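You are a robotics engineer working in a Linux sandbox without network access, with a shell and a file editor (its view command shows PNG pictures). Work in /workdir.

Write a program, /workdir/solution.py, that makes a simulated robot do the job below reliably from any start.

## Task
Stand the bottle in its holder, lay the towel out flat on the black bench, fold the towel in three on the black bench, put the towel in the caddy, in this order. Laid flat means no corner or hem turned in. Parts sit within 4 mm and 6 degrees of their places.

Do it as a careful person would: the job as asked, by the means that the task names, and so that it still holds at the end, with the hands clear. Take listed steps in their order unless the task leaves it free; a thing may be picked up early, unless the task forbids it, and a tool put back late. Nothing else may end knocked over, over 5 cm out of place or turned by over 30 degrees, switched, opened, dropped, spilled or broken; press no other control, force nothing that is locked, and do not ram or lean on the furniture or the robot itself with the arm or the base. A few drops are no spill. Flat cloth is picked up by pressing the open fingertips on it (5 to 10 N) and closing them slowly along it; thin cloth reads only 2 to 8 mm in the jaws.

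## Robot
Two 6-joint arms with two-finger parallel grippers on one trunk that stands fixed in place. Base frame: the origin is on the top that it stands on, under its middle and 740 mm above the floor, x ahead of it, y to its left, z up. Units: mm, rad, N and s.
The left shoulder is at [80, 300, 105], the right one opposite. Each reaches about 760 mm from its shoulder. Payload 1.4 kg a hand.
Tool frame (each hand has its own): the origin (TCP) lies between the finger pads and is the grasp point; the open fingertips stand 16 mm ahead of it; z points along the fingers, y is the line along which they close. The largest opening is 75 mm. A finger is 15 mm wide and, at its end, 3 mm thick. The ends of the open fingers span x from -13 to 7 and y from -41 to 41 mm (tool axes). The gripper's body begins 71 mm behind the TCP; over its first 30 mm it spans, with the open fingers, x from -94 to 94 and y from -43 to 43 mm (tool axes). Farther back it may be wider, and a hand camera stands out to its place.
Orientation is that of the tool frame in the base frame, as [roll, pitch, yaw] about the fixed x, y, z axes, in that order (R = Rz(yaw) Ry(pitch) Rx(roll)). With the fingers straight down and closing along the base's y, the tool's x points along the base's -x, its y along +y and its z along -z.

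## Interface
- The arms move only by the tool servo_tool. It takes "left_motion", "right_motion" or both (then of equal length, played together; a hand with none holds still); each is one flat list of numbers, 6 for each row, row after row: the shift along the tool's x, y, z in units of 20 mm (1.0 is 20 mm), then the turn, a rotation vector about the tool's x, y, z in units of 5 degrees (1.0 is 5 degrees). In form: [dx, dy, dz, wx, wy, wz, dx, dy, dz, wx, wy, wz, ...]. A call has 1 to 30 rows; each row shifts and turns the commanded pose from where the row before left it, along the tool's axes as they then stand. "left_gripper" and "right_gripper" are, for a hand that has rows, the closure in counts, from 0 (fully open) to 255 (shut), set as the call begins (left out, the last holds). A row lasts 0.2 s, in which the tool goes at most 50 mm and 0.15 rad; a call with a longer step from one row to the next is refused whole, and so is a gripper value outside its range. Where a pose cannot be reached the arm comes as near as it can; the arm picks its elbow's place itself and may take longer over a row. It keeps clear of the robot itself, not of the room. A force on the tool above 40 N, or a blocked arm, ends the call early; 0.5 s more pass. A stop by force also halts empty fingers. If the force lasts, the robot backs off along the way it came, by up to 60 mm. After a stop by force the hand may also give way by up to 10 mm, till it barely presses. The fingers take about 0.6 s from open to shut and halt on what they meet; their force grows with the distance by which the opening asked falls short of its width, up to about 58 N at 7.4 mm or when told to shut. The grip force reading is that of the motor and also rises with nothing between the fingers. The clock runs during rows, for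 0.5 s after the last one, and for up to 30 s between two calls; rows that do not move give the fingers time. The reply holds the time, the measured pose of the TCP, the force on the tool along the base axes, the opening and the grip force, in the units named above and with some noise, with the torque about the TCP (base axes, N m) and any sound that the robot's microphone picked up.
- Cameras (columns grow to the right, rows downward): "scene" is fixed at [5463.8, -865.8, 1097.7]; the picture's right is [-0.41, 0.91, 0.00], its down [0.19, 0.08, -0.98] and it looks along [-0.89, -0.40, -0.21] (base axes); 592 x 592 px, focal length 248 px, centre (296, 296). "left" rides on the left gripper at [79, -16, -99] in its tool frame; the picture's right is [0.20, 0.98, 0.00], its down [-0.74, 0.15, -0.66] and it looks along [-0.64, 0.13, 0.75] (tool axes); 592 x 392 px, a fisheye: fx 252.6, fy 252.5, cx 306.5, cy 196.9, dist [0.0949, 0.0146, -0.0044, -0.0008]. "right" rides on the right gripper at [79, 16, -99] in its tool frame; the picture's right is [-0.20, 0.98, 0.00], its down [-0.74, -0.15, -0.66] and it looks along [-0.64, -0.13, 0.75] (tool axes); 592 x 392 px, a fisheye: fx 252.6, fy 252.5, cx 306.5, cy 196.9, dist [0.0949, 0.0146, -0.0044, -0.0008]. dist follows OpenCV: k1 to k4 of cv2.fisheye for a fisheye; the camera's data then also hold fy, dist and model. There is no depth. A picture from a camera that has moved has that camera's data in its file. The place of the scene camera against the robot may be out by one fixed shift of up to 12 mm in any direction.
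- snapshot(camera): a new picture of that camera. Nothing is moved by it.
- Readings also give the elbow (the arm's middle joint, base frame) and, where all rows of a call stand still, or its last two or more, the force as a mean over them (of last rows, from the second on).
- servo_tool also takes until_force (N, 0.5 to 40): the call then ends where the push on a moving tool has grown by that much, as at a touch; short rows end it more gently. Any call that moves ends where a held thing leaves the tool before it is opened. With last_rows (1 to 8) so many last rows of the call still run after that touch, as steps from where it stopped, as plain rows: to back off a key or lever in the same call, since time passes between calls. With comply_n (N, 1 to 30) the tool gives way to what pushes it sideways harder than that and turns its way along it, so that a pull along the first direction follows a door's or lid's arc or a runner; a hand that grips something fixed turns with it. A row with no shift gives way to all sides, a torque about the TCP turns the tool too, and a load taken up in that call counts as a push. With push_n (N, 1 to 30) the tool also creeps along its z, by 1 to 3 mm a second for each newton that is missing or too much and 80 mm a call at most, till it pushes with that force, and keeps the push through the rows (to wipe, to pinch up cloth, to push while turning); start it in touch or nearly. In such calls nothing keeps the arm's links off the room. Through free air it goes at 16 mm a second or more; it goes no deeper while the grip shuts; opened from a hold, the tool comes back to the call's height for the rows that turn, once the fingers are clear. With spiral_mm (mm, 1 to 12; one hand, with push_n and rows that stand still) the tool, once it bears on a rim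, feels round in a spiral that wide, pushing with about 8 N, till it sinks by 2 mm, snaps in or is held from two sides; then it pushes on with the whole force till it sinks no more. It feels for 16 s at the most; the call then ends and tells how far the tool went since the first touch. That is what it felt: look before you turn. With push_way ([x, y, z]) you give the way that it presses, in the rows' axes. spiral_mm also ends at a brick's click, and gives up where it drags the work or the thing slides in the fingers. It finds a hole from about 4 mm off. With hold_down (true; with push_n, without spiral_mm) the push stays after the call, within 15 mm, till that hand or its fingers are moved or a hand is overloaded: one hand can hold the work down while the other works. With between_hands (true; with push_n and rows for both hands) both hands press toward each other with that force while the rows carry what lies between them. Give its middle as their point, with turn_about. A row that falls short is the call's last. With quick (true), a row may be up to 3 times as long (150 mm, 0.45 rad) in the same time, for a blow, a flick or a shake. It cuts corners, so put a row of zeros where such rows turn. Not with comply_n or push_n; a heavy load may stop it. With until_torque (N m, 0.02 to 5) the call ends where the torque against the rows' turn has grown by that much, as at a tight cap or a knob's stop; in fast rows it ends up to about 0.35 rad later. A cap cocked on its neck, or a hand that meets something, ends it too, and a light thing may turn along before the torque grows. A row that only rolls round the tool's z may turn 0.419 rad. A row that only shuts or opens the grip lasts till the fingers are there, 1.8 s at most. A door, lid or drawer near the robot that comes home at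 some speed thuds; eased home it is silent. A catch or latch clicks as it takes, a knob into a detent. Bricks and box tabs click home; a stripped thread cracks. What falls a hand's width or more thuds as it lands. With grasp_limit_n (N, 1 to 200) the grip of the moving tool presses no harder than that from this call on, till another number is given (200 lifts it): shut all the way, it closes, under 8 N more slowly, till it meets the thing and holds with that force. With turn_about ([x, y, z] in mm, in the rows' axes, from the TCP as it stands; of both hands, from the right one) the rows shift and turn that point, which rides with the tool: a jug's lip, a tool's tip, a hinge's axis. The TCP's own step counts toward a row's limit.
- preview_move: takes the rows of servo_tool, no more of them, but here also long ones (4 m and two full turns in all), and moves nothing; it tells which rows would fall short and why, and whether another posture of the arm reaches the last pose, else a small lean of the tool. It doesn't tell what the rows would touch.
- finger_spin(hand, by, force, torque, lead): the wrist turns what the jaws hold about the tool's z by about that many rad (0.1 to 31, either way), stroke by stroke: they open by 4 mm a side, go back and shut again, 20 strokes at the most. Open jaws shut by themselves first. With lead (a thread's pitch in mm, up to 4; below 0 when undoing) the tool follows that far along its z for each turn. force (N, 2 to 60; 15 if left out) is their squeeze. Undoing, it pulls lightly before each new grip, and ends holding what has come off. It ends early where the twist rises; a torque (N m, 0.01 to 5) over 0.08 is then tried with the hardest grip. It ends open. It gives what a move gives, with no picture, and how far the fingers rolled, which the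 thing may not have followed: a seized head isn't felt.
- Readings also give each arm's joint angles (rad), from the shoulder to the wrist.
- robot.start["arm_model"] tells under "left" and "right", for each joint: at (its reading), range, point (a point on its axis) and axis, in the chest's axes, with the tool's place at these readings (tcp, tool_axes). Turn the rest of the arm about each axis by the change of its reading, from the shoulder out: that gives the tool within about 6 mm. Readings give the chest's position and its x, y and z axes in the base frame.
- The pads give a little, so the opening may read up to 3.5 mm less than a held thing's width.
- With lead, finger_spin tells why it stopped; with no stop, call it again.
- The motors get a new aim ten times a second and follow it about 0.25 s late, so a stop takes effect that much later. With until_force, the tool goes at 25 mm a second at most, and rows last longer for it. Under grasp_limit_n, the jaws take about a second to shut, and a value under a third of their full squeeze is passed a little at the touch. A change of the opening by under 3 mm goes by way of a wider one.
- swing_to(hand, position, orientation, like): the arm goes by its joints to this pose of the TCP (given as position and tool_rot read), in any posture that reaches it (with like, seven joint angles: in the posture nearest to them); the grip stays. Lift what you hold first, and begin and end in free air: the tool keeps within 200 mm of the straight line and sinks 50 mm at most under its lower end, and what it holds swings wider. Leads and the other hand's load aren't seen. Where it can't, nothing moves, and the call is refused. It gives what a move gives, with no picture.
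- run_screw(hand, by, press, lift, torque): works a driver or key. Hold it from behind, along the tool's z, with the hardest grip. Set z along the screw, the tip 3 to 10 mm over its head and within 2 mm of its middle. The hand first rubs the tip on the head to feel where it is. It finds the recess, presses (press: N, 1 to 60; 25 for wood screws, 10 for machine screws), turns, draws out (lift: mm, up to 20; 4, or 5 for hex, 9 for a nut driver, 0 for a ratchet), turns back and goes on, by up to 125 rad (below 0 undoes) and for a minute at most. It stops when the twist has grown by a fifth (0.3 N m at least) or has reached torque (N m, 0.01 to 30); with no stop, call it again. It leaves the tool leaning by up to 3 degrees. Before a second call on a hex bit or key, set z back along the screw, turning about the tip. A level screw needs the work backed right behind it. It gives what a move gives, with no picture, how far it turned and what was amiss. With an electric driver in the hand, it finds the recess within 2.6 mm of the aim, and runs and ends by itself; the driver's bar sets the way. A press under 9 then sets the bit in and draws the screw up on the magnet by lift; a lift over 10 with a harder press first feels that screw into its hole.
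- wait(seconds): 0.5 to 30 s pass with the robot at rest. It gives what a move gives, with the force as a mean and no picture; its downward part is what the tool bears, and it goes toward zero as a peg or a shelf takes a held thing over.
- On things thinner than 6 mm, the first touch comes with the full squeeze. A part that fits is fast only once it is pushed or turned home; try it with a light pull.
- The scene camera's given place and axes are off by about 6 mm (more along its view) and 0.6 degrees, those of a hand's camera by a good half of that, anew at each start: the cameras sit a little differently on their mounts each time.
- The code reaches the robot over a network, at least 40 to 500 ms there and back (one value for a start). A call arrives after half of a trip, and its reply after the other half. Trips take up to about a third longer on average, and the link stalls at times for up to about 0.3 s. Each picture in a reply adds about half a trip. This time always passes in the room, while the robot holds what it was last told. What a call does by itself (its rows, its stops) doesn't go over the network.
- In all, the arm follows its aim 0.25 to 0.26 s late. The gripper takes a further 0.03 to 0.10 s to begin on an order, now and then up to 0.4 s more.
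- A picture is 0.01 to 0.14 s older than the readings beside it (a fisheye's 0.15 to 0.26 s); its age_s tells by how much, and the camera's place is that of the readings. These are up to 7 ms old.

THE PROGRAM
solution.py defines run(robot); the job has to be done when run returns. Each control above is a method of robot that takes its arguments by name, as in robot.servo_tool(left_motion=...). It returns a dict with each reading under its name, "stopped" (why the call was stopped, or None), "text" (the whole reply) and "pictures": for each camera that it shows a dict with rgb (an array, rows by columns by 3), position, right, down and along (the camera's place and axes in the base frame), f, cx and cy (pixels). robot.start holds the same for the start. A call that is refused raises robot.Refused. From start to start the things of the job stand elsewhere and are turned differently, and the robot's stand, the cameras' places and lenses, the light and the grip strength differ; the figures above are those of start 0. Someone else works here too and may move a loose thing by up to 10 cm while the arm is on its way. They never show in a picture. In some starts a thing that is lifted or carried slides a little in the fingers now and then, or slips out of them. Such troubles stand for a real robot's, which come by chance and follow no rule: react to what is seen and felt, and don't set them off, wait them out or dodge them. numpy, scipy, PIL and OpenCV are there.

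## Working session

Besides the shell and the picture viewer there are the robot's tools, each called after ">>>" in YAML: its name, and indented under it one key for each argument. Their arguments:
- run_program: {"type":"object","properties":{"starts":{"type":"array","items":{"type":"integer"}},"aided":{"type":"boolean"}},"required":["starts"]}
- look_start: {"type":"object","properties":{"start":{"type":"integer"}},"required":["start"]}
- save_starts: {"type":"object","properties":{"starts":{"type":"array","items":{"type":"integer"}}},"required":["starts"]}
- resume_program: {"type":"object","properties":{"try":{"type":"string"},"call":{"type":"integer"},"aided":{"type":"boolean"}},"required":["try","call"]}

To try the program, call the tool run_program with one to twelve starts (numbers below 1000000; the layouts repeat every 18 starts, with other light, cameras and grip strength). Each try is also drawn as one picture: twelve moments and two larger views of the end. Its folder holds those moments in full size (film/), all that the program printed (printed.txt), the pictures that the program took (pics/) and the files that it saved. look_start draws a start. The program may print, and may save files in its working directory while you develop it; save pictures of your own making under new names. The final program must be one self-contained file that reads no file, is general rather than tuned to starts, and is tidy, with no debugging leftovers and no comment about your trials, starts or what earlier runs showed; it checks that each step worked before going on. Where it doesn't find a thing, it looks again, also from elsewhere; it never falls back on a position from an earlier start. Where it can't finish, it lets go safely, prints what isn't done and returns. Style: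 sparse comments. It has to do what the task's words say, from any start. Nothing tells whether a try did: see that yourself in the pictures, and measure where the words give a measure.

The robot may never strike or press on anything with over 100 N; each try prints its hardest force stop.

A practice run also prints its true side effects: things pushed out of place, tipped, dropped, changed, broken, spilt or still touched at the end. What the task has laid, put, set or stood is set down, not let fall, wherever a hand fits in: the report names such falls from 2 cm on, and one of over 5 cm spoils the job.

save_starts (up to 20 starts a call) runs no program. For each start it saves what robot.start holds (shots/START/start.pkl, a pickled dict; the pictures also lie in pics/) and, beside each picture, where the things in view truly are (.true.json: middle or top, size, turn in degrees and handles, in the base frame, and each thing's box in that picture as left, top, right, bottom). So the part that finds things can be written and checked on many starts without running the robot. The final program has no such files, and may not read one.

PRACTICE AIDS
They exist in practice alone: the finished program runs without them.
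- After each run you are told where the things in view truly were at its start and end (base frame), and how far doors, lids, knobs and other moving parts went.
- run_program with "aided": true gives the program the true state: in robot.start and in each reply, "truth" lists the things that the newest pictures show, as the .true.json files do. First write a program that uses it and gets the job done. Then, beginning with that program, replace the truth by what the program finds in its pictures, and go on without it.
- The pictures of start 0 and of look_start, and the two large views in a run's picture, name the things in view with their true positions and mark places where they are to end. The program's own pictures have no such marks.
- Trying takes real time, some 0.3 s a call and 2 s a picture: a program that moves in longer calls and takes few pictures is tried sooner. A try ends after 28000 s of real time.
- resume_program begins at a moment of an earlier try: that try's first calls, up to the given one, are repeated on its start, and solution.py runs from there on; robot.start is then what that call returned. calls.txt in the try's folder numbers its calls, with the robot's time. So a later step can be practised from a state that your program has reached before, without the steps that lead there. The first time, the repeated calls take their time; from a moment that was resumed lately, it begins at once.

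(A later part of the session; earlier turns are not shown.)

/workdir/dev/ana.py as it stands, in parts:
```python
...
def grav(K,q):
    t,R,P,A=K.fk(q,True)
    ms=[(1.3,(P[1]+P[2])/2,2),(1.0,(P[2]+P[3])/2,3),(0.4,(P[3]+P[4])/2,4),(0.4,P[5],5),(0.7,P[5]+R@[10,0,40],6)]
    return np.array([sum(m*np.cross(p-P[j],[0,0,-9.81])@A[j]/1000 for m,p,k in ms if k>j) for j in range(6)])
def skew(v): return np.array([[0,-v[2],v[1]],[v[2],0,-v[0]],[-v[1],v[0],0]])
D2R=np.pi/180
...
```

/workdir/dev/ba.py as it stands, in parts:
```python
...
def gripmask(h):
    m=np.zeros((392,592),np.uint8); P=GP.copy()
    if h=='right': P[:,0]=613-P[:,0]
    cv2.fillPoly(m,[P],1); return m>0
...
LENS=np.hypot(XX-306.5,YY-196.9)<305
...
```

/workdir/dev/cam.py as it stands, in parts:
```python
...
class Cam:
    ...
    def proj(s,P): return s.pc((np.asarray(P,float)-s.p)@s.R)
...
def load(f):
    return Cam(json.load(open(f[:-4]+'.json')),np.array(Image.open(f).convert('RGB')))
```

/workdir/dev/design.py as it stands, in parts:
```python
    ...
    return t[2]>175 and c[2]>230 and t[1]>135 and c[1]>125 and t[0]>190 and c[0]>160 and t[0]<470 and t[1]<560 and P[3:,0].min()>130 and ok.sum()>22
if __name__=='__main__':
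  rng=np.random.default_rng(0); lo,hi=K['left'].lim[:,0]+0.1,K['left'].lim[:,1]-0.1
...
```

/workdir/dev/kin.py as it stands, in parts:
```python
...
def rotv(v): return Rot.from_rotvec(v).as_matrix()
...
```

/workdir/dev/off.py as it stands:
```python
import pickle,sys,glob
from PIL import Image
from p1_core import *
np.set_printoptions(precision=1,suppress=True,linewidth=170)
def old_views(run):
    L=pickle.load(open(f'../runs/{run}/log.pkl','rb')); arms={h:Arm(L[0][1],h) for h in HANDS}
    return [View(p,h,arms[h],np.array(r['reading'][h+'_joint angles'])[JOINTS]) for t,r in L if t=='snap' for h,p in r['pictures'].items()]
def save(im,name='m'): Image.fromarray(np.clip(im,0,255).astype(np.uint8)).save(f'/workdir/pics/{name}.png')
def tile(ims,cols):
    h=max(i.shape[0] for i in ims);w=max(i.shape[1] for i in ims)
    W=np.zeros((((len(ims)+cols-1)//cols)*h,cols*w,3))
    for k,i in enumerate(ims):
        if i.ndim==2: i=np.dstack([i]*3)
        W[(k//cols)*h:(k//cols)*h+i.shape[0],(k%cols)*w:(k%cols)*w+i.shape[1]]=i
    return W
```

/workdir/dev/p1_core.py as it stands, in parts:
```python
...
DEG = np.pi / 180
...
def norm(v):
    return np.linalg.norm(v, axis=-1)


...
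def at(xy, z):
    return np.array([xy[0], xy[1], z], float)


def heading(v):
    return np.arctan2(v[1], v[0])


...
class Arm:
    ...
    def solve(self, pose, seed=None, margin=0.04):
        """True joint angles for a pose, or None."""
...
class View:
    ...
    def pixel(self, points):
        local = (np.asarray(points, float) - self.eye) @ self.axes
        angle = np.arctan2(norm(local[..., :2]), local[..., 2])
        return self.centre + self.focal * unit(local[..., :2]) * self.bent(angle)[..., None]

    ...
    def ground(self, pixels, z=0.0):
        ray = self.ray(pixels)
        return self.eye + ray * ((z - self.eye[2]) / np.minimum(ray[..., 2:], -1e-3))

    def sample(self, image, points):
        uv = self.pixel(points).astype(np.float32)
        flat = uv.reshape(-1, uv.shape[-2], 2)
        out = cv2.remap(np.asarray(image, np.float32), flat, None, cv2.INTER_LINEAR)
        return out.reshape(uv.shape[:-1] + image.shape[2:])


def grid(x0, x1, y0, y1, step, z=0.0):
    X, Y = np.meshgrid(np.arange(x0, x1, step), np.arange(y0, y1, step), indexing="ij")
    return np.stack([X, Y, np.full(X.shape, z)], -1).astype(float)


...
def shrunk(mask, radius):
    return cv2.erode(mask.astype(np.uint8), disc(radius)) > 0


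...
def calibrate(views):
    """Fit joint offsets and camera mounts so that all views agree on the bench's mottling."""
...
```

View /workdir/pics/m.png

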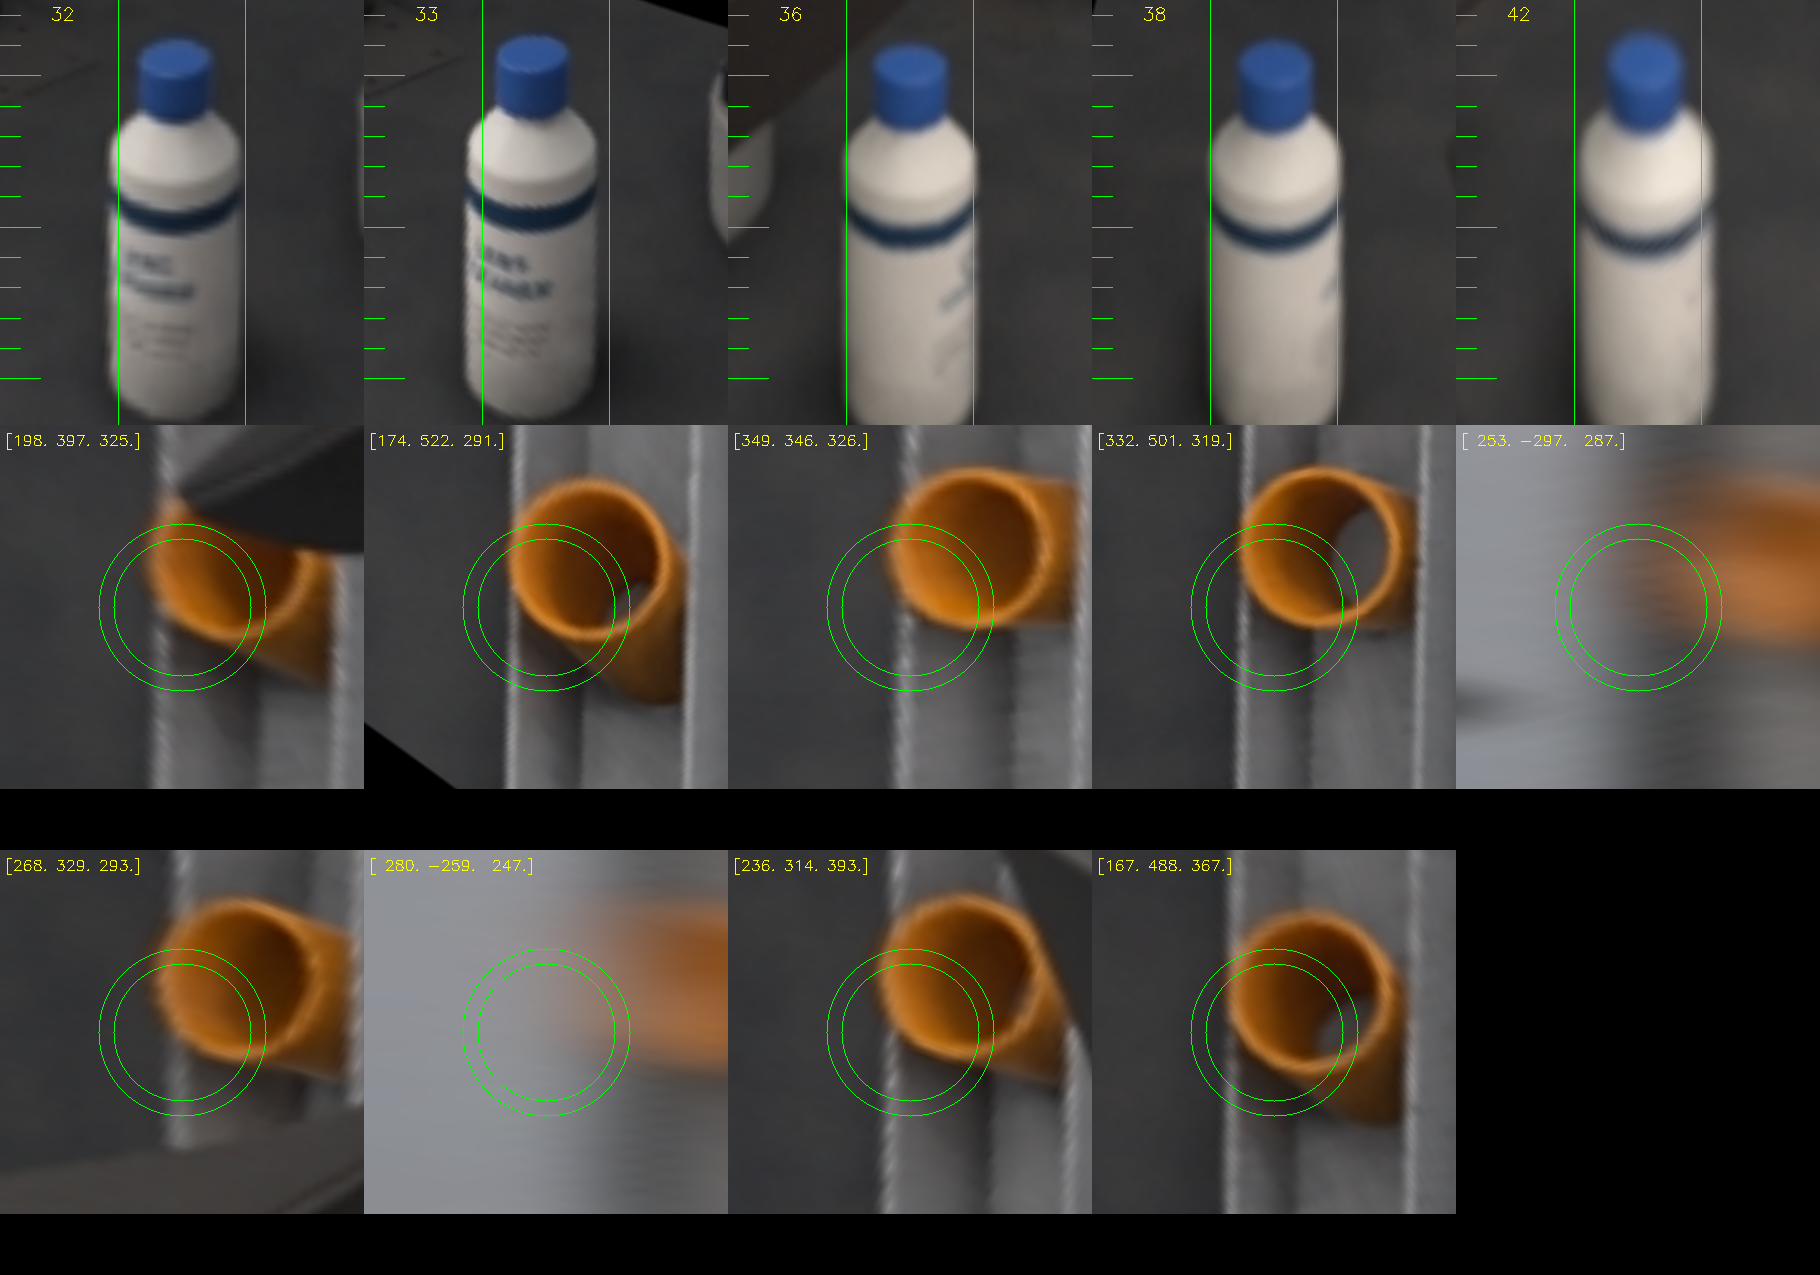

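```bash
cd /workdir/dev; cat > geo2.py <<'EOF'
from off import *
from scipy.optimize import least_squares
V4=old_views('005_start4'); calibrate(V4); pickle.dump(V4,open('v005_4.pkl','wb'))
V0=old_views('005_start0'); calibrate(V0); pickle.dump(V0,open('v005_0.pkl','wb'))
for V,c in ((V0,np.array([375,705.])),(V4,np.array([375,655.]))):
    E=[]
    for v in V:
        u=v.pixel(at(c,45)).astype(int)
        if not(v.hand=='left' and 30<u[0]<560 and 30<u[1]<360 and shrunk(v.free,20)[u[1],u[0]]): continue
        a=heading(c-v.eye[:2])+np.linspace(-1.4,1.4,25); r=np.arange(15,40,0.25)
        P=np.stack([c[0]+np.cos(a)[:,None]*r,c[1]+np.sin(a)[:,None]*r,45+0*a[:,None]*r],-1)
        im=v.sample(v.rgb,P); o=im[...,0]-im[...,2]; g=-np.gradient(cv2.GaussianBlur(o,(15,1),2),axis=1)
        k=g.argmax(1); E.append((v,v.pixel(P[np.arange(25),k])))
    def res(x): return np.concatenate([norm(v.ground(uv,x[2])[:,:2]-x[:2])-x[3] for v,uv in E])
    s=least_squares(res,[*c,45,26],loss='soft_l1',f_scale=0.5); print(len(E),s.x,s.fun.std())
    for v,uv in E: print(v.eye,least_squares(lambda x:norm(v.ground(uv,s.x[2])[:,:2]-x)-s.x[3],c).x)
o=[]
for v in V4:
    u=v.pixel([315,580,42]).astype(int)
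    if v.hand=='left' and 30<u[0]<560 and 30<u[1]<360 and v.free[u[1],u[0]]:
        im=np.ascontiguousarray(v.sample(v.rgb,grid(120,510,450,710,0.667,42)[::-1,::-1])); cv2.rectangle(im,(30,30),(360,555),(0,255,0)); o.append(im)
save(tile(o[:8],4))
EOF
python3 geo2.py
```

```text
4 [372.  699.   42.   27.3] 0.8794991624201259
[175.1 522.2 290.4] [372.1 699.7]
[349.7 345.8 325.5] [370.9 698.3]
[333.3 500.4 318.3] [371.4 698.5]
[168.6 487.9 366.3] [371.9 700.4]
6 [360.7 654.3  43.   30.3] 1.0654471993870658
[170.4 533.2 299.2] [361.  655.5]
[352.7 354.2 334. ] [360.9 652.3]
[334.6 510.  329. ] [360.5 653.9]
[235.8 448.7 424.4] [360.4 654.6]
[297.8 525.5 302.5] [360.4 654.5]
[168.  492.1 379. ] [360.8 654.5]
```

View /workdir/pics/m.png

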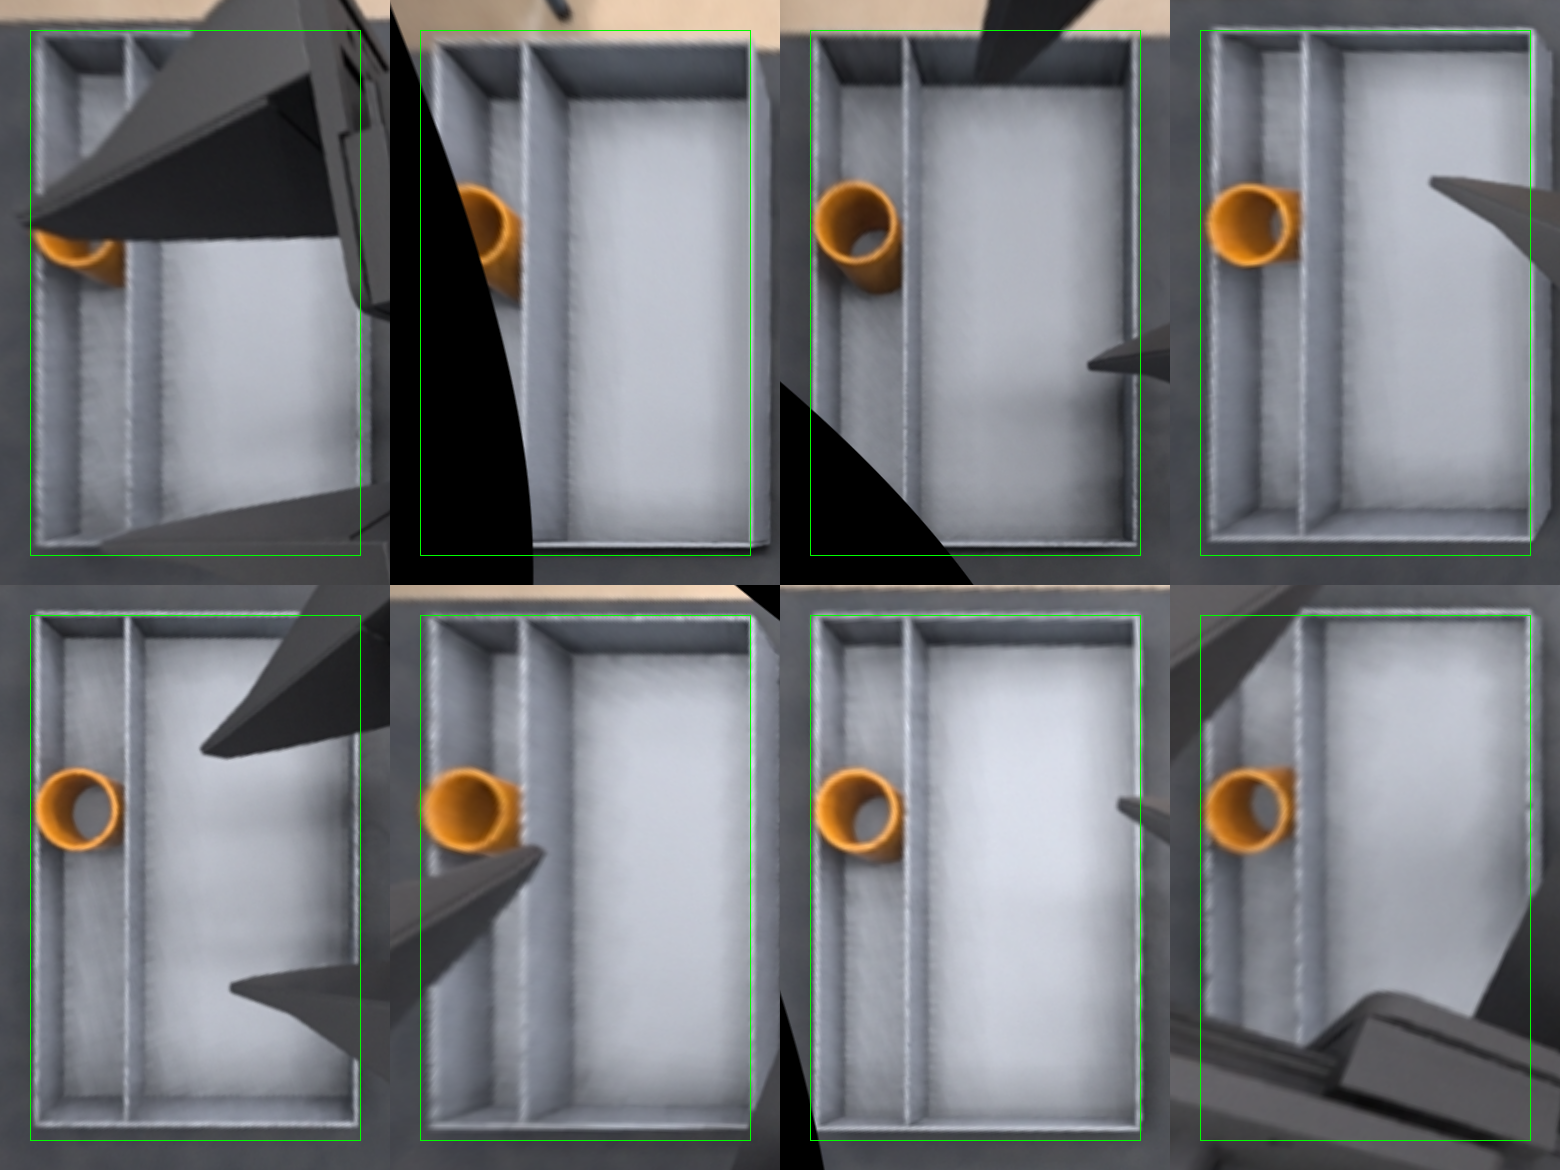

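```bash
cd /workdir/dev; cat > geo3.py <<'EOF'
from off import *
def edges(V,x0=525,ys=range(-300,801,100)):
    print('      eye          ',*['%5d'%y for y in ys])
    for v in V:
        row=[]
        for y in ys:
            P=grid(x0-15,x0+15,y-10,y+10,0.5)
            if v.sample(shrunk(v.free,3),P).min()<1 or norm(P[0,0]-v.eye)**2>1100*v.eye[2]: row.append('     '); continue
            im=v.sample(v.rgb,P).mean(1)[:,0]
            if im[-1]<im[0]+60: row.append('     '); continue
            row.append('%5.1f'%(np.interp(0.5*(im[0]+im[-1]),np.maximum.accumulate(im),P[:,0,0])-x0))
        print(v.hand[0],'%-18s'%v.eye.round(),*row,(v.play/DEG).round(1))
if __name__=='__main__':
  for f in ('v005_4.pkl','v005_0.pkl'):
    V=pickle.load(open(f,'rb')); edges(sorted(V,key=lambda v:v.eye[1])[::2])
    for v in V[:2]: print(v.arm.errors/np.r_[[DEG]*6,1,1,1,[DEG]*3])
EOF
python3 geo3.py
```

```text
      eye            -300  -200  -100     0   100   200   300   400   500   600   700   800
r [ 272. -421.  317.]  13.0  12.8                                                             [ 0.1 -0.1 -0.1  0.  -0.3  0. ]
r [ 227. -351.  325.]  13.0  12.7  12.3  12.3                                                 [-0.  -0.1 -0.  -0.1 -0.1  0. ]
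r [ 308. -314.  306.]        13.3  12.9                                                       [-0.2 -0.  -0.1 -0.1 -0.1 -0.1]
r [ 235. -269.  336.]  12.8        12.5  12.3                                                 [-0.1 -0.  -0.1  0.4 -0.1 -0.2]
r [ 270. -249.  248.]                    12.6  12.1                                           [-0.2 -0.2  0.2 -0.1  0.2 -0. ]
r [ 304. -240.  408.]        13.3                                                             [ 0. -0.  0. -0.  0. -0.]
r [ 198. -238.  286.]  12.8  12.7  12.4  12.2                                                 [ 0.1  0.2  0.1  0.1 -0.1 -0.1]
r [ 202. -225.  278.]        12.6  12.3  12.2  12.0                                           [ 0.1  0.2 -0.   0.  -0.1  0. ]
r [ 279. -211.  291.]  13.1  13.1  12.8                                                       [-0.   0.2 -0.1  0.   0.   0.1]
r [ 356. -150.  291.]        13.6  13.4                                                       [-0.   0.  -0.2  0.1  0.2  0.1]
r [ 301. -133.  361.]              13.2  13.2                                                 [-0.1  0.1 -0.2  0.1  0.1  0.1]
l [241. 227. 310.]                            12.4  12.3        12.1  12.5                   [ 0.  -0.1  0.2  0.1  0.2 -0.1]
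l [404. 249. 302.]                            13.8  13.8                    13.2             [ 0.1 -0.  -0.   0.   0.3  0.1]
l [184. 276. 307.]                      11.8  11.9                           6.1             [-0.  -0.1  0.1 -0.3 -0.1  0.1]
l [225. 319. 325.]                      11.9  12.1  12.1  12.2                               [-0.  -0.1 -0.1  0.   0.3 -0. ]
l [469. 320. 351.]                                                          13.5  13.4       [ 0.1  0.   0.  -0.   0.1 -0.1]
l [217. 355. 335.]                                  12.3  12.3  12.1                         [-0.1  0.1 -0.   0.1  0.1  0.1]
l [158. 380. 270.]                                                    12.6  11.8  11.3       [-0.1 -0.1 -0.   0.1  0.1  0. ]
l [204. 404. 336.]                                                                      11.5 [ 0.2  0.  -0.1 -0.1 -0.3  0. ]
l [244. 418. 341.]                            12.3  12.2  12.4  12.4  -4.2                   [-0.2 -0.   0.1 -0.   0.1 -0. ]
l [168. 492. 379.]                                                     0.8   1.0  12.0  11.8 [ 0.1 -0.2 -0.1  0.  -0.2 -0.1]
l [298. 525. 302.]                                                          -6.4  -5.8       [-0.1  0.  -0.1 -0.1 -0.1 -0. ]
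[-0.5 -0.6 -2.1 -0.5 -1.6 -1.5  2.4 -0.2 -1.4 -0.3 -0.3  0.1]
[ 0.8 -0.7 -1.5 -1.2  1.9 -0.8 -5.1  0.7 -0.3 -0.2  0.2 -0.1]
      eye            -300  -200  -100     0   100   200   300   400   500   600   700   800
r [ 261. -428.  311.]   3.3   4.9                                                             [ 0.1 -0.1 -0.1 -0.  -0.4  0. ]
r [ 218. -360.  320.]   3.2   4.7   6.6   7.6                                                 [-0.1 -0.1  0.1  0.  -0.1 -0.1]
r [ 302. -324.  299.]         5.4   7.4                                                       [-0.1 -0.   0.1 -0.   0.1  0.1]
r [ 239. -274.  343.]               6.3   7.8                                                 [ 0.1 -0.1  0.   0.1 -0.   0. ]
r [ 280. -259.  247.]                     8.3  10.0                                           [-0.2  0.4 -0.1 -0.4  0.1  0. ]
r [ 191. -250.  267.]                           8.9                                           [-0.  -0.   0.  -0.1  0.1 -0.1]
r [ 200. -241.  291.]   2.9   4.4   6.1                                                       [ 0.1  0.1 -0.   0.1 -0.3 -0.1]
r [ 247. -231.  278.]                           9.6                                           [ 0.2  0.  -0.1  0.1  0.2  0. ]
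r [ 279. -215.  291.]   2.9   4.7   6.6                                                       [ 0.1  0.1 -0.  -0.   0.   0.1]
r [ 360. -160.  285.]   4.1   5.7                                                             [-0.2  0.1 -0.2 -0.1  0.2  0. ]
r [ 308. -138.  357.]               7.0   8.8                                                 [-0.1 -0.1  0.2  0.1  0.2  0.1]
l [252. 227. 304.]                            10.2  12.0                                     [-0.  -0.1  0.1  0.   0.2  0.1]
l [405. 249. 293.]                            11.3  13.2                                     [-0.1 -0.3  0.3 -0.   0.4  0. ]
l [189. 279. 298.]                       8.7   9.9                          12.0             [-0.4 -0.1  0.  -0.3 -0.5  0.4]
l [224. 317. 314.]                       8.1   9.9  11.8  13.1                               [-0.  -0.1 -0.1 -0.1  0.4 -0.2]
l [268. 330. 292.]                                                                           [-0.1  0.1 -0.  -0.2 -0.2  0.3]
l [216. 347. 326.]                                  11.6  13.0                               [ 0.1  0.1  0.1  0.   0.4 -0. ]
l [157. 378. 260.]                                                                           [ 0.  -0.3 -0.3  0.1  0.4 -0.1]
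l [199. 397. 324.]                                                                           [ 0.4 -0.1 -0.2 -0.2 -0.1 -0. ]
l [245. 411. 330.]                             9.9  12.0  13.2                               [-0.1 -0.1 -0.1  0.   0.  -0.1]
l [169. 488. 366.]                                                                           [ 0.2 -0.1 -0.  -0.1 -0.2  0.1]
l [296. 514. 297.]                                                                           [ 0.   0.1 -0.  -0.  -0.2  0. ]
[ 0.6 -0.8 -1.5 -2.1 -1.2  1.2 -5.6 -0.6  2.2 -0.   0.1 -0. ]
[-1.  -0.5 -1.2  1.1  0.3  0.9 -2.4 -0.4  0.7  0.2 -0.3  0.1]
```

```bash
cd /workdir/dev; cat > ana3.py <<'EOF'
from ana import *
FL=np.array([0,.08,.32,.15,0,0])
for run in sys.argv[1:]:
    cams,K,M=pickle.load(open(f'ba_{run}.pkl','rb'))
    cs=[c for c in cams if c.cnt>140]
    base=['off','mount']
    for terms in [base]+[base+[t] for t in('dir','tau','gain','t0','t1','t2','t3','t4','t5','r0','r1','r2','r3','r4','r5','tcp')]+[base+['t0','t1','t2','t3','t4','t5','r0','r1','r2','r3','r4','r5'],base+['dir','t0','t1','t2','t3','t4','t5','r0','r1','r2','r3','r4','r5']]:
        A_=[];y=[]
        for c in cs:
            t,R,P,A=K[c.h].fk(c.q,True); J=np.vstack([np.cross(A,c.p0-P).T*D2R,A.T]); tau=grav(K[c.h],c.q)
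            B={'off':J,'tau':J*tau,'gain':J*(c.q-K[c.h].q0),'dir':J*np.sign(c.q-c.qprev),'mount':np.block([[c.tR,np.zeros((3,3))],[np.zeros((3,3)),c.tR]]),'tcp':np.vstack([-skew(c.p0-t)*D2R,np.eye(3)])}
            Rl=np.eye(3)
            for j in range(6):
                B[f't{j}']=np.vstack([Rl,np.zeros((3,3))]); B[f'r{j}']=np.vstack([-skew(c.p0-P[j])@Rl*D2R,Rl]); Rl=Rl@rotv(K[c.h].a[j]*(c.q[j]-K[c.h].q0[j]))
            row=np.hstack([B[k] for k in terms]); Z=0*row
            ga=np.zeros((6,4)); ga[0,0]=ga[1,1]=1; ga[:3,2]=np.cross([0,0,D2R],c.p0); ga[5,2]=1; ga[:3,3]=(c.p0-[250,0,0])/100
            A_.append(np.hstack([row,Z,ga] if c.h=='left' else [Z,row,ga])); y.append(np.r_[c.p-c.p0,np.degrees(Rot.from_matrix(c.R@c.R0.T).as_rotvec())]-J@(FL*tau))
        w=np.tile([1,1,1,6,6,6.],len(cs)); A_=np.vstack(A_); y=np.concatenate(y)
        x=np.linalg.solve((A_*w[:,None]).T@(A_*w[:,None])+0.1*np.eye(A_.shape[1]),(A_*w[:,None]).T@(y*w))
        r=(y-A_@x); print(run,terms[2:5],round(((r*w)**2).sum()),r.reshape(-1,6).std(0),'gauge',x[-4:],*x[:-4].reshape(2,-1)[:,12:18])
EOF
python3 ana3.py 005_start0 005_start4
```

```text
005_start0 [] 357 [1.04 0.94 0.89 0.29 0.18 0.17] gauge [-0.65  1.59  0.46  0.32] [] []
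005_start0 ['dir'] 326 [1.04 0.91 0.85 0.29 0.17 0.13] gauge [-0.83  1.52  0.44  0.32] [-0.09 -0.06 -0.05  0.03 -0.02  0.03] [-0.06  0.05  0.04  0.    0.12 -0.01]
005_start0 ['tau'] 345 [1.02 0.91 0.89 0.29 0.18 0.17] gauge [-0.34  1.42  0.53  0.34] [ 0.    0.    0.04 -0.02  0.16 -2.13] [ 0.    0.03 -0.02  0.1  -0.4   1.38]
005_start0 ['gain'] 335 [1.04 0.89 0.86 0.29 0.16 0.16] gauge [-0.3   1.47  0.49  0.39] [-0.04 -0.29 -0.35  0.28 -0.08  0.05] [-0.1   0.17 -0.09 -0.04  0.23  0.05]
005_start0 ['t0'] 340 [0.86 0.89 0.9  0.3  0.18 0.17] gauge [-0.42  1.18  0.45  0.18] [-0.37  1.18  0.31] [-0.05  0.   -3.25]
005_start0 ['t1'] 334 [0.84 0.85 0.87 0.3  0.18 0.17] gauge [-1.35  2.1   0.42  0.13] [0.94 0.38 0.  ] [ 1.64 -1.26 -3.14]
005_start0 ['t2'] 348 [0.95 0.93 0.86 0.3  0.18 0.17] gauge [-0.76  2.23  0.44  0.18] [-0.24  0.22 -1.19] [-0.35 -1.37 -1.01]
005_start0 ['t3'] 348 [0.98 0.91 0.86 0.3  0.18 0.17] gauge [-1.4   2.23  0.39  0.01] [ 0.7   0.64 -0.09] [ 1.41 -1.88  0.53]
005_start0 ['t4'] 347 [0.96 0.9  0.87 0.3  0.18 0.17] gauge [-1.19  2.17  0.39  0.07] [ 0.29  0.58 -0.77] [ 1.25 -1.61 -1.71]
005_start0 ['t5'] 340 [0.96 0.94 0.74 0.3  0.18 0.17] gauge [-0.86  1.19  0.39  0.18] [ 0.16  1.47 -0.83] [ 0.99 -0.04  0.36]
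005_start0 ['r0'] 220 [0.95 0.95 0.8  0.15 0.16 0.16] gauge [1.79 1.36 0.4  0.28] [-0.04 -0.88 -0.52] [-0.03 -0.68 -0.67]
005_start0 ['r1'] 347 [0.97 0.95 0.88 0.29 0.18 0.16] gauge [-0.67  1.6   0.44  0.15] [-0.31 -0.13  0.33] [ 0.01 -0.25  1.75]
005_start0 ['r2'] 324 [1.05 0.88 0.87 0.27 0.18 0.16] gauge [-0.53  1.76  0.5   0.22] [ 0.08 -0.85 -0.07] [-0.36 -0.43 -0.48]
005_start0 ['r3'] 349 [1.04 0.95 0.89 0.29 0.17 0.17] gauge [-0.55  1.55  0.46  0.35] [-0.49 -1.23 -0.32] [-0.17  0.39 -0.18]
005_start0 ['r4'] 355 [1.08 0.92 0.89 0.29 0.18 0.17] gauge [-0.46  1.44  0.47  0.41] [-0.58 -0.41  0.12] [-0.15 -0.13 -0.13]
005_start0 ['r5'] 335 [0.96 0.92 0.74 0.3  0.17 0.17] gauge [-0.64  1.21  0.43  0.19] [-2.23 -0.08  1.11] [ 0.31 -0.08 -0.46]
005_start0 ['tcp'] 201 [0.91 0.85 0.76 0.16 0.15 0.16] gauge [1.2  1.1  0.44 0.38] [ 0.02 -0.95 -0.26] [-0.06 -0.75 -0.08]
005_start0 ['t0', 't1', 't2'] 139 [0.67 0.75 0.51 0.14 0.13 0.14] gauge [1.63 0.8  0.27 0.11] [ 0.82  1.47 -0.31 -0.87 -0.69 -0.31] [ 0.82 -0.67 -2.13 -0.72 -0.29 -2.13]
005_start0 ['dir', 't0', 't1'] 107 [0.65 0.68 0.54 0.13 0.12 0.08] gauge [1.45 0.72 0.2  0.24] [-0.13 -0.01 -0.09  0.02 -0.02 -0.03] [-0.13 -0.    0.03 -0.01  0.02 -0.01]
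005_start4 [] 166 [0.76 0.69 0.59 0.21 0.14 0.16] gauge [ 1.72 -1.57  0.14 -0.12] [] []
005_start4 ['dir'] 138 [0.73 0.72 0.61 0.19 0.14 0.11] gauge [ 1.28 -1.67  0.12 -0.14] [-0.08  0.04  0.05 -0.02 -0.06 -0.02] [-0.12  0.    0.02 -0.    0.06  0.09]
005_start4 ['tau'] 157 [0.76 0.7  0.56 0.2  0.13 0.16] gauge [ 1.62 -1.51  0.12 -0.12] [ 0.   -0.   -0.23 -0.06  0.64  0.42] [ 0.   -0.01  0.02 -0.04  0.03  0.99]
005_start4 ['gain'] 140 [0.74 0.74 0.55 0.2  0.12 0.13] gauge [ 0.98 -1.6   0.16 -0.22] [-0.1   0.14  0.38  1.57 -0.25  0.02] [-0.29 -0.05  0.03  0.11  0.02  0.09]
005_start4 ['t0'] 162 [0.7  0.68 0.58 0.21 0.14 0.16] gauge [ 1.26 -1.12  0.13  0.14] [ 0.6  -1.41 -1.94] [ 0.66  0.29 -1.05]
005_start4 ['t1'] 161 [0.69 0.65 0.6  0.21 0.14 0.16] gauge [ 1.13 -1.34  0.1  -0.09] [ 1.03 -0.49 -1.74] [ 1.34 -0.21 -0.54]
005_start4 ['t2'] 164 [0.75 0.69 0.58 0.21 0.14 0.16] gauge [ 1.67 -1.14  0.14 -0.12] [ 0.26 -0.54 -0.11] [-0.29 -0.43 -0.65]
005_start4 ['t3'] 161 [0.71 0.69 0.54 0.21 0.14 0.16] gauge [ 0.85 -1.1   0.11 -0.27] [ 1.49 -0.26  0.32] [ 1.58 -1.    0.01]
005_start4 ['t4'] 158 [0.7  0.66 0.53 0.21 0.14 0.16] gauge [ 0.95 -1.01  0.14 -0.25] [ 2.31 -0.39  2.15] [ 1.41 -0.95 -0.97]
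005_start4 ['t5'] 162 [0.73 0.68 0.54 0.21 0.14 0.16] gauge [ 1.13 -1.6   0.13 -0.19] [1.74 0.14 0.86] [ 1.15 -0.15  1.03]
005_start4 ['r0'] 137 [0.75 0.67 0.54 0.16 0.12 0.17] gauge [ 2.69 -0.95  0.15 -0.12] [ 0.18 -0.35  0.16] [ 0.13 -0.44  0.27]
005_start4 ['r1'] 165 [0.75 0.69 0.58 0.21 0.14 0.16] gauge [ 1.71 -1.39  0.14 -0.14] [-0.07 -0.26  1.11] [ 0.07 -0.42  0.15]
005_start4 ['r2'] 153 [0.79 0.69 0.57 0.19 0.15 0.15] gauge [ 1.76 -1.45  0.15 -0.14] [-0.05 -1.    0.02] [-0.01 -0.41 -0.42]
005_start4 ['r3'] 161 [0.78 0.68 0.57 0.2  0.14 0.16] gauge [ 1.78 -1.8   0.17 -0.02] [ 0.16 -0.36  0.28] [ 0.22 -0.84 -0.11]
005_start4 ['r4'] 159 [0.77 0.67 0.53 0.2  0.14 0.16] gauge [ 1.49 -1.62  0.2  -0.04] [-0.63  1.32  0.28] [-0.93  0.21 -0.09]
005_start4 ['r5'] 165 [0.75 0.69 0.59 0.21 0.14 0.16] gauge [ 1.64 -1.54  0.13 -0.15] [-0.22  0.01 -0.7 ] [ 0.31 -0.   -0.08]
005_start4 ['tcp'] 144 [0.78 0.67 0.65 0.16 0.13 0.17] gauge [ 2.4  -1.23  0.16  0.01] [ 0.11 -0.35  0.19] [ 0.08 -0.39 -0.06]
005_start4 ['t0', 't1', 't2'] 107 [0.64 0.6  0.41 0.15 0.12 0.15] gauge [ 1.56 -0.15  0.12 -0.36] [ 0.78  0.51 -1.51 -1.04 -0.38 -1.51] [ 0.79 -0.66 -0.33 -0.49 -0.81 -0.33]
005_start4 ['dir', 't0', 't1'] 76 [0.6  0.63 0.42 0.12 0.12 0.08] gauge [ 1.33 -0.4   0.06 -0.19] [-0.11  0.03 -0.06 -0.05 -0.14 -0.06] [-0.17  0.02  0.02 -0.01  0.    0.07]
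```

```bash
cd /workdir/dev; cat > ana4.py <<'EOF'
from ana import *
o=[]
for run in sys.argv[1:]:
    cams,K,M=pickle.load(open(f'ba_{run}.pkl','rb'))
    cs=[c for c in cams if c.cnt>140]
    X,Y=np.meshgrid(np.arange(600,-100,-1.),np.arange(750,-450,-1.),indexing='ij'); P=np.stack([X,Y,0*X],-1); S=[]
    for c in cs:
        uv=c.proj(P).astype(np.float32); m=cv2.remap((LENS&~gripmask(c.h)).astype(np.float32),uv[...,0],uv[...,1],1)>0.99
        m&=np.linalg.norm(P-c.p,axis=-1)**2<800*c.p[2]
        im=cv2.remap(c.rgb,uv[...,0],uv[...,1],1).astype(np.float16); im[~m]=np.nan; S.append(im)
    im=np.concatenate([np.nan_to_num(np.nanmedian(np.array([s[a:a+50] for s in S],np.float32),0)) for a in range(0,700,50)])
    im=(255*(im/255)**0.7).astype(np.uint8)
    T={'005_start0':[(144,-23),(295,-132),(459,-6),(525,-340),(525,0),(525,300),(525,600),(200,-340),(60,300),(60,-300),(0,0),(140,520),(490,520)],'005_start4':[(220,-204),(199,-56),(397,-31),(525,-390),(525,0),(525,300),(525,600),(200,-390),(60,300),(60,-300),(0,0),(140,470),(490,470)]}[run]
    for x,y in T: cv2.drawMarker(im,(750-y,600-x),(0,255,0),0,10)
    o.append(im)
Image.fromarray(np.vstack(o)).save('../pics/m.png')
EOF
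python3 ana4.py 005_start0 005_start4 2>/dev/null
```

```text
(no output)
```

View /workdir/pics/m.png

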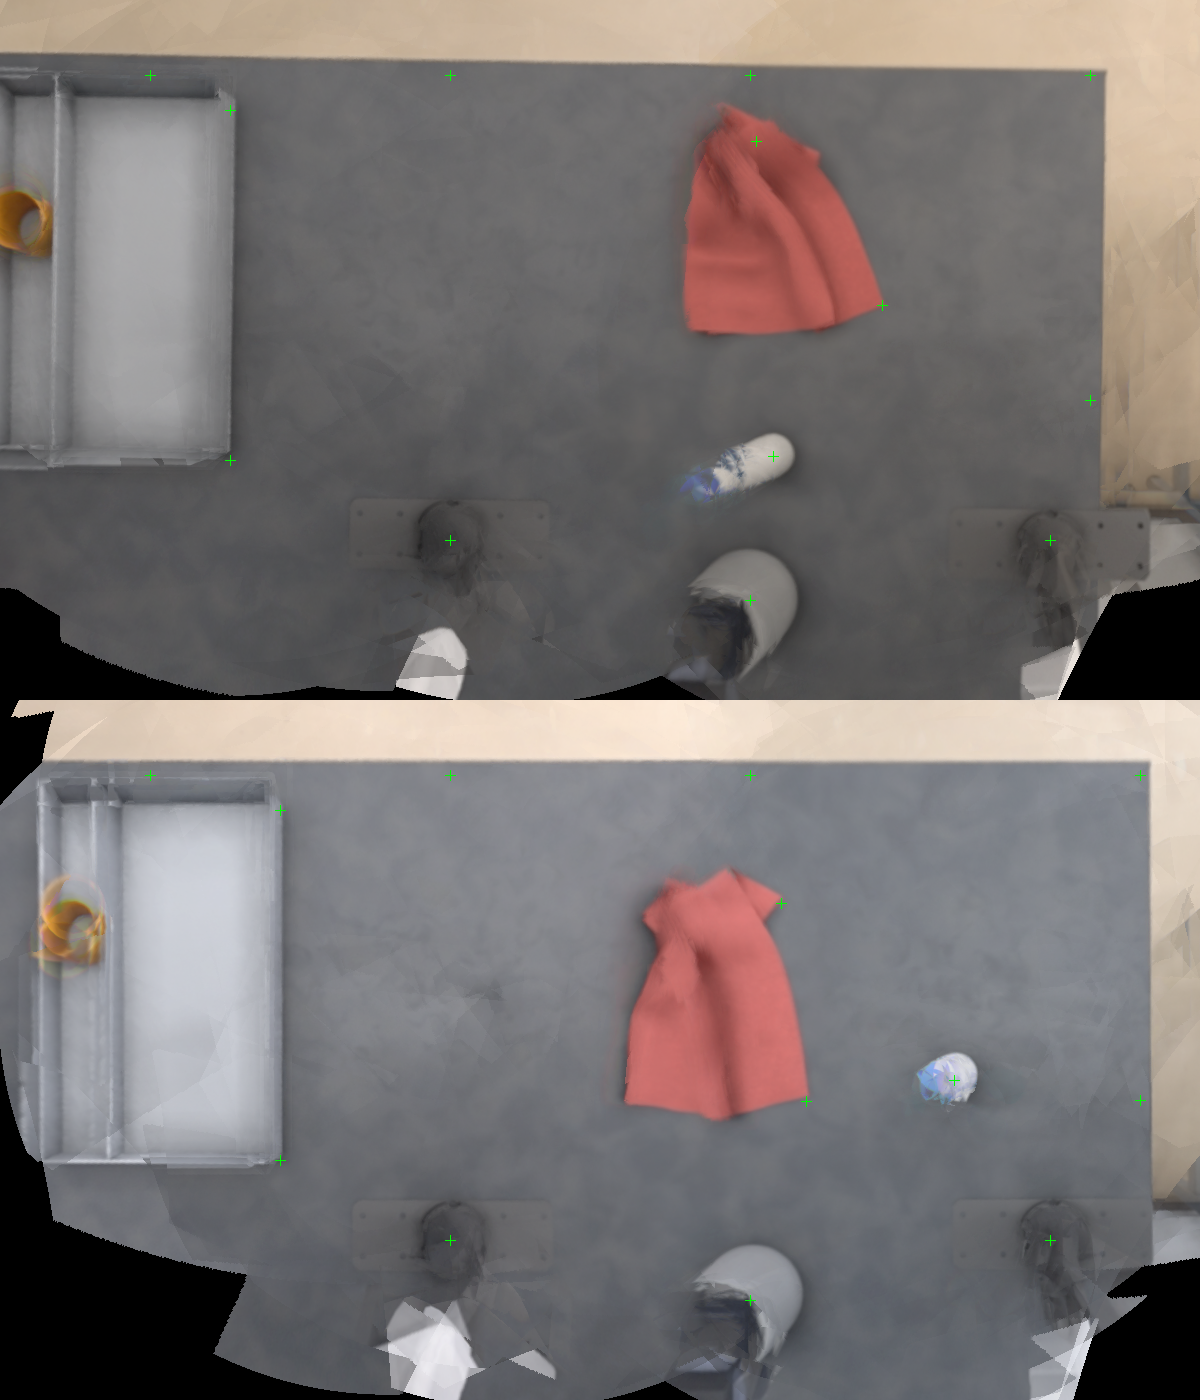

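```bash
cd /workdir/dev; cat > ana5.py <<'EOF'
from ana import *
FL=np.array([0,.08,.32,.15,0,0])
GA={'005_start0':(0.7,1.2,-0.9,0.001),'005_start4':(4.5,-4,0.1,0.003)}
data=[]
for run,(gx,gy,gr,gs) in GA.items():
    cams,K,M=pickle.load(open(f'ba_{run}.pkl','rb'))
    for h in K:
        rows=[]
        for c in cams:
            if c.cnt<140 or c.h!=h: continue
            Rg=rotv([0,0,-gr*D2R]); p=Rg@(c.p-[gx,gy,0])/(1+gs); Rc=Rg@c.R
            t,R,P,A=K[c.h].fk(c.q,True); J=np.vstack([np.cross(A,c.p0-P).T*D2R,A.T]); tau=grav(K[c.h],c.q)
            T=np.vstack([-skew(c.p0-t)*D2R,np.eye(3)])
            B={'off':J,'tau':J*tau,'gain':J*(c.q-K[c.h].q0),'dir':J*np.sign(c.q-c.qprev),'mount':np.block([[c.tR,np.zeros((3,3))],[np.zeros((3,3)),c.tR]]),'tcp':T,'offrot':T@A.T,
               'sin':np.hstack([J*np.sin(c.q),J*np.cos(c.q)]),'scale':np.r_[(c.p0-P[0])/100,0,0,0][:,None]}
            Rl=np.eye(3)
            for j in range(6):
                B[f't{j}']=np.vstack([Rl,np.zeros((3,3))]); B[f'r{j}']=np.vstack([-skew(c.p0-P[j])@Rl*D2R,Rl]); B[f'w{j}']=T@Rl; Rl=Rl@rotv(K[c.h].a[j]*(c.q[j]-K[c.h].q0[j]))
                if j<5: B[f'l{j}']=np.r_[(P[j+1]-P[j])/np.linalg.norm(P[j+1]-P[j]),0,0,0][:,None]
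            rows.append((B,np.r_[p-c.p0,np.degrees(Rot.from_matrix(Rc@c.R0.T).as_rotvec())]-J@(FL*tau)))
        data.append(rows)
def fit(terms,v=False):
    tot=0;n=0;dof=0
    for rows in data:
        A=np.vstack([np.hstack([B[k] for k in terms]) for B,y in rows]); y=np.concatenate([y for B,y in rows]); w=np.tile([1,1,1,6,6,6.],len(rows))
        Aw=A*w[:,None]; C=np.linalg.inv(Aw.T@Aw+0.1*np.eye(A.shape[1])); x=C@Aw.T@(y*w); r=y-A@x; tot+=((r*w)**2).sum(); n+=len(y); dof+=np.trace(C@Aw.T@Aw)
        if v: print('   ',r.reshape(-1,6).std(0),*np.split(x,np.cumsum([rows[0][0][k].shape[1] for k in terms])[:-1]))
    return round(tot/n/(1-dof/n)**2,3)
terms=['off','mount']; print(fit(terms))
for it in range(5):
    s=sorted((fit(terms+[k]),k) for k in data[0][0][0] if k not in terms); print(s[:6]); terms.append(s[0][1]); 
    if it in(0,1,2): fit(terms,True)
print(fit(['off','mount','t0','r0'],True))
EOF
python3 ana5.py
```

```text
3.08
[(np.float64(1.399), 't0'), (np.float64(1.83), 'r0'), (np.float64(1.914), 'tcp'), (np.float64(1.914), 'w0'), (np.float64(2.302), 't1'), (np.float64(2.364), 't3')]
    [0.97 0.9  1.03 0.33 0.2  0.19] [-0.28 -0.32 -1.61 -2.44 -1.14  1.82] [-4.2  -0.1   1.54 -0.06  0.14  0.27] [-8.7   2.77  0.47]
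    [0.74 0.89 0.75 0.26 0.14 0.14] [ 0.01 -0.39 -1.62  1.44  0.31  0.76] [-1.34  0.32 -1.26  0.18 -0.43  0.09] [ 5.42  1.16 -3.05]
    [0.68 0.72 0.69 0.23 0.17 0.11] [-0.39 -0.59 -2.21 -0.47 -1.33 -1.36] [ 2.79 -0.39 -2.03 -0.26 -0.28  0.3 ] [-3.29  0.96 -2.37]
    [0.72 0.66 0.47 0.19 0.12 0.19] [ 0.65 -0.92 -0.87 -1.57  1.83  0.13] [-5.05  0.07 -2.31 -0.04  0.13 -1.02] [-3.    3.53 -1.33]
[(np.float64(0.939), 'r0'), (np.float64(0.995), 'tcp'), (np.float64(0.995), 'w0'), (np.float64(1.326), 'r2'), (np.float64(1.343), 'w2'), (np.float64(1.398), 'w3')]
    [0.82 0.85 0.92 0.15 0.17 0.18] [-0.1   0.14 -1.56 -2.14 -0.98  1.78] [-3.83 -0.24  1.69 -0.03 -0.1   0.22] [-5.83  2.92 -1.39] [ 0.06 -0.93  0.1 ]
    [0.72 0.83 0.66 0.16 0.13 0.15] [ 0.03 -0.15 -1.37  1.55  0.17  0.72] [-1.33  0.39 -0.77  0.2  -0.59  0.25] [ 7.75  0.21 -3.38] [-0.14 -0.7   0.03]
    [0.64 0.73 0.64 0.2  0.13 0.12] [-0.19 -0.38 -2.24 -0.3  -1.4  -1.28] [ 2.95 -0.27 -1.8  -0.29 -0.39  0.31] [-2.22  1.68 -3.28] [ 0.17 -0.37  0.19]
    [0.67 0.61 0.46 0.13 0.12 0.21] [ 0.32 -0.67 -0.75 -1.5   1.84  0.09] [-4.98  0.06 -2.05 -0.02  0.   -0.98] [-1.76  3.58 -1.65] [ 0.03 -0.47  0.32]
[(np.float64(0.809), 'dir'), (np.float64(0.816), 'gain'), (np.float64(0.845), 'tau'), (np.float64(0.848), 'sin'), (np.float64(0.899), 'r2'), (np.float64(0.904), 'w3')]
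    [0.83 0.68 0.89 0.14 0.15 0.12] [-0.14  0.14 -1.31 -2.29 -1.03  1.73] [-3.89 -0.23  1.61 -0.06 -0.15  0.21] [-5.27  3.07 -0.67] [ 0.13 -1.06  0.14] [-0.13  0.01 -0.09  0.01 -0.01 -0.02]
    [0.68 0.84 0.61 0.16 0.13 0.08] [ 0.03  0.02 -1.48  1.54  0.17  0.73] [-1.34  0.36 -0.49  0.19 -0.62  0.22] [ 7.22  0.23 -3.33] [-0.12 -0.75  0.03] [-0.11  0.02  0.05 -0.01  0.03 -0.02]
    [0.65 0.73 0.63 0.14 0.14 0.06] [-0.23 -0.3  -2.13 -0.36 -1.49 -1.28] [ 2.96 -0.12 -1.76 -0.31 -0.4   0.34] [-1.87  1.81 -2.9 ] [ 0.25 -0.52  0.23] [-0.11  0.05 -0.05 -0.06 -0.11 -0.06]
    [0.67 0.61 0.42 0.12 0.11 0.14] [ 0.34 -0.5  -0.88 -1.47  1.84  0.11] [-5.02  0.1  -1.95 -0.06 -0.04 -0.98] [-2.12  3.54 -1.95] [ 0.04 -0.55  0.34] [-0.16 -0.01 -0.   -0.01 -0.01  0.06]
[(np.float64(0.735), 'tau'), (np.float64(0.745), 'w3'), (np.float64(0.746), 'gain'), (np.float64(0.747), 'w4'), (np.float64(0.766), 'sin'), (np.float64(0.775), 'w1')]
[(np.float64(0.678), 'w4'), (np.float64(0.68), 'w3'), (np.float64(0.692), 'w1'), (np.float64(0.698), 'offrot'), (np.float64(0.703), 'r5'), (np.float64(0.704), 'r2')]
    [0.82 0.85 0.92 0.15 0.17 0.18] [-0.1   0.14 -1.56 -2.14 -0.98  1.78] [-3.83 -0.24  1.69 -0.03 -0.1   0.22] [-5.83  2.92 -1.39] [ 0.06 -0.93  0.1 ]
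    [0.72 0.83 0.66 0.16 0.13 0.15] [ 0.03 -0.15 -1.37  1.55  0.17  0.72] [-1.33  0.39 -0.77  0.2  -0.59  0.25] [ 7.75  0.21 -3.38] [-0.14 -0.7   0.03]
    [0.64 0.73 0.64 0.2  0.13 0.12] [-0.19 -0.38 -2.24 -0.3  -1.4  -1.28] [ 2.95 -0.27 -1.8  -0.29 -0.39  0.31] [-2.22  1.68 -3.28] [ 0.17 -0.37  0.19]
    [0.67 0.61 0.46 0.13 0.12 0.21] [ 0.32 -0.67 -0.75 -1.5   1.84  0.09] [-4.98  0.06 -2.05 -0.02  0.   -0.98] [-1.76  3.58 -1.65] [ 0.03 -0.47  0.32]
0.939
```

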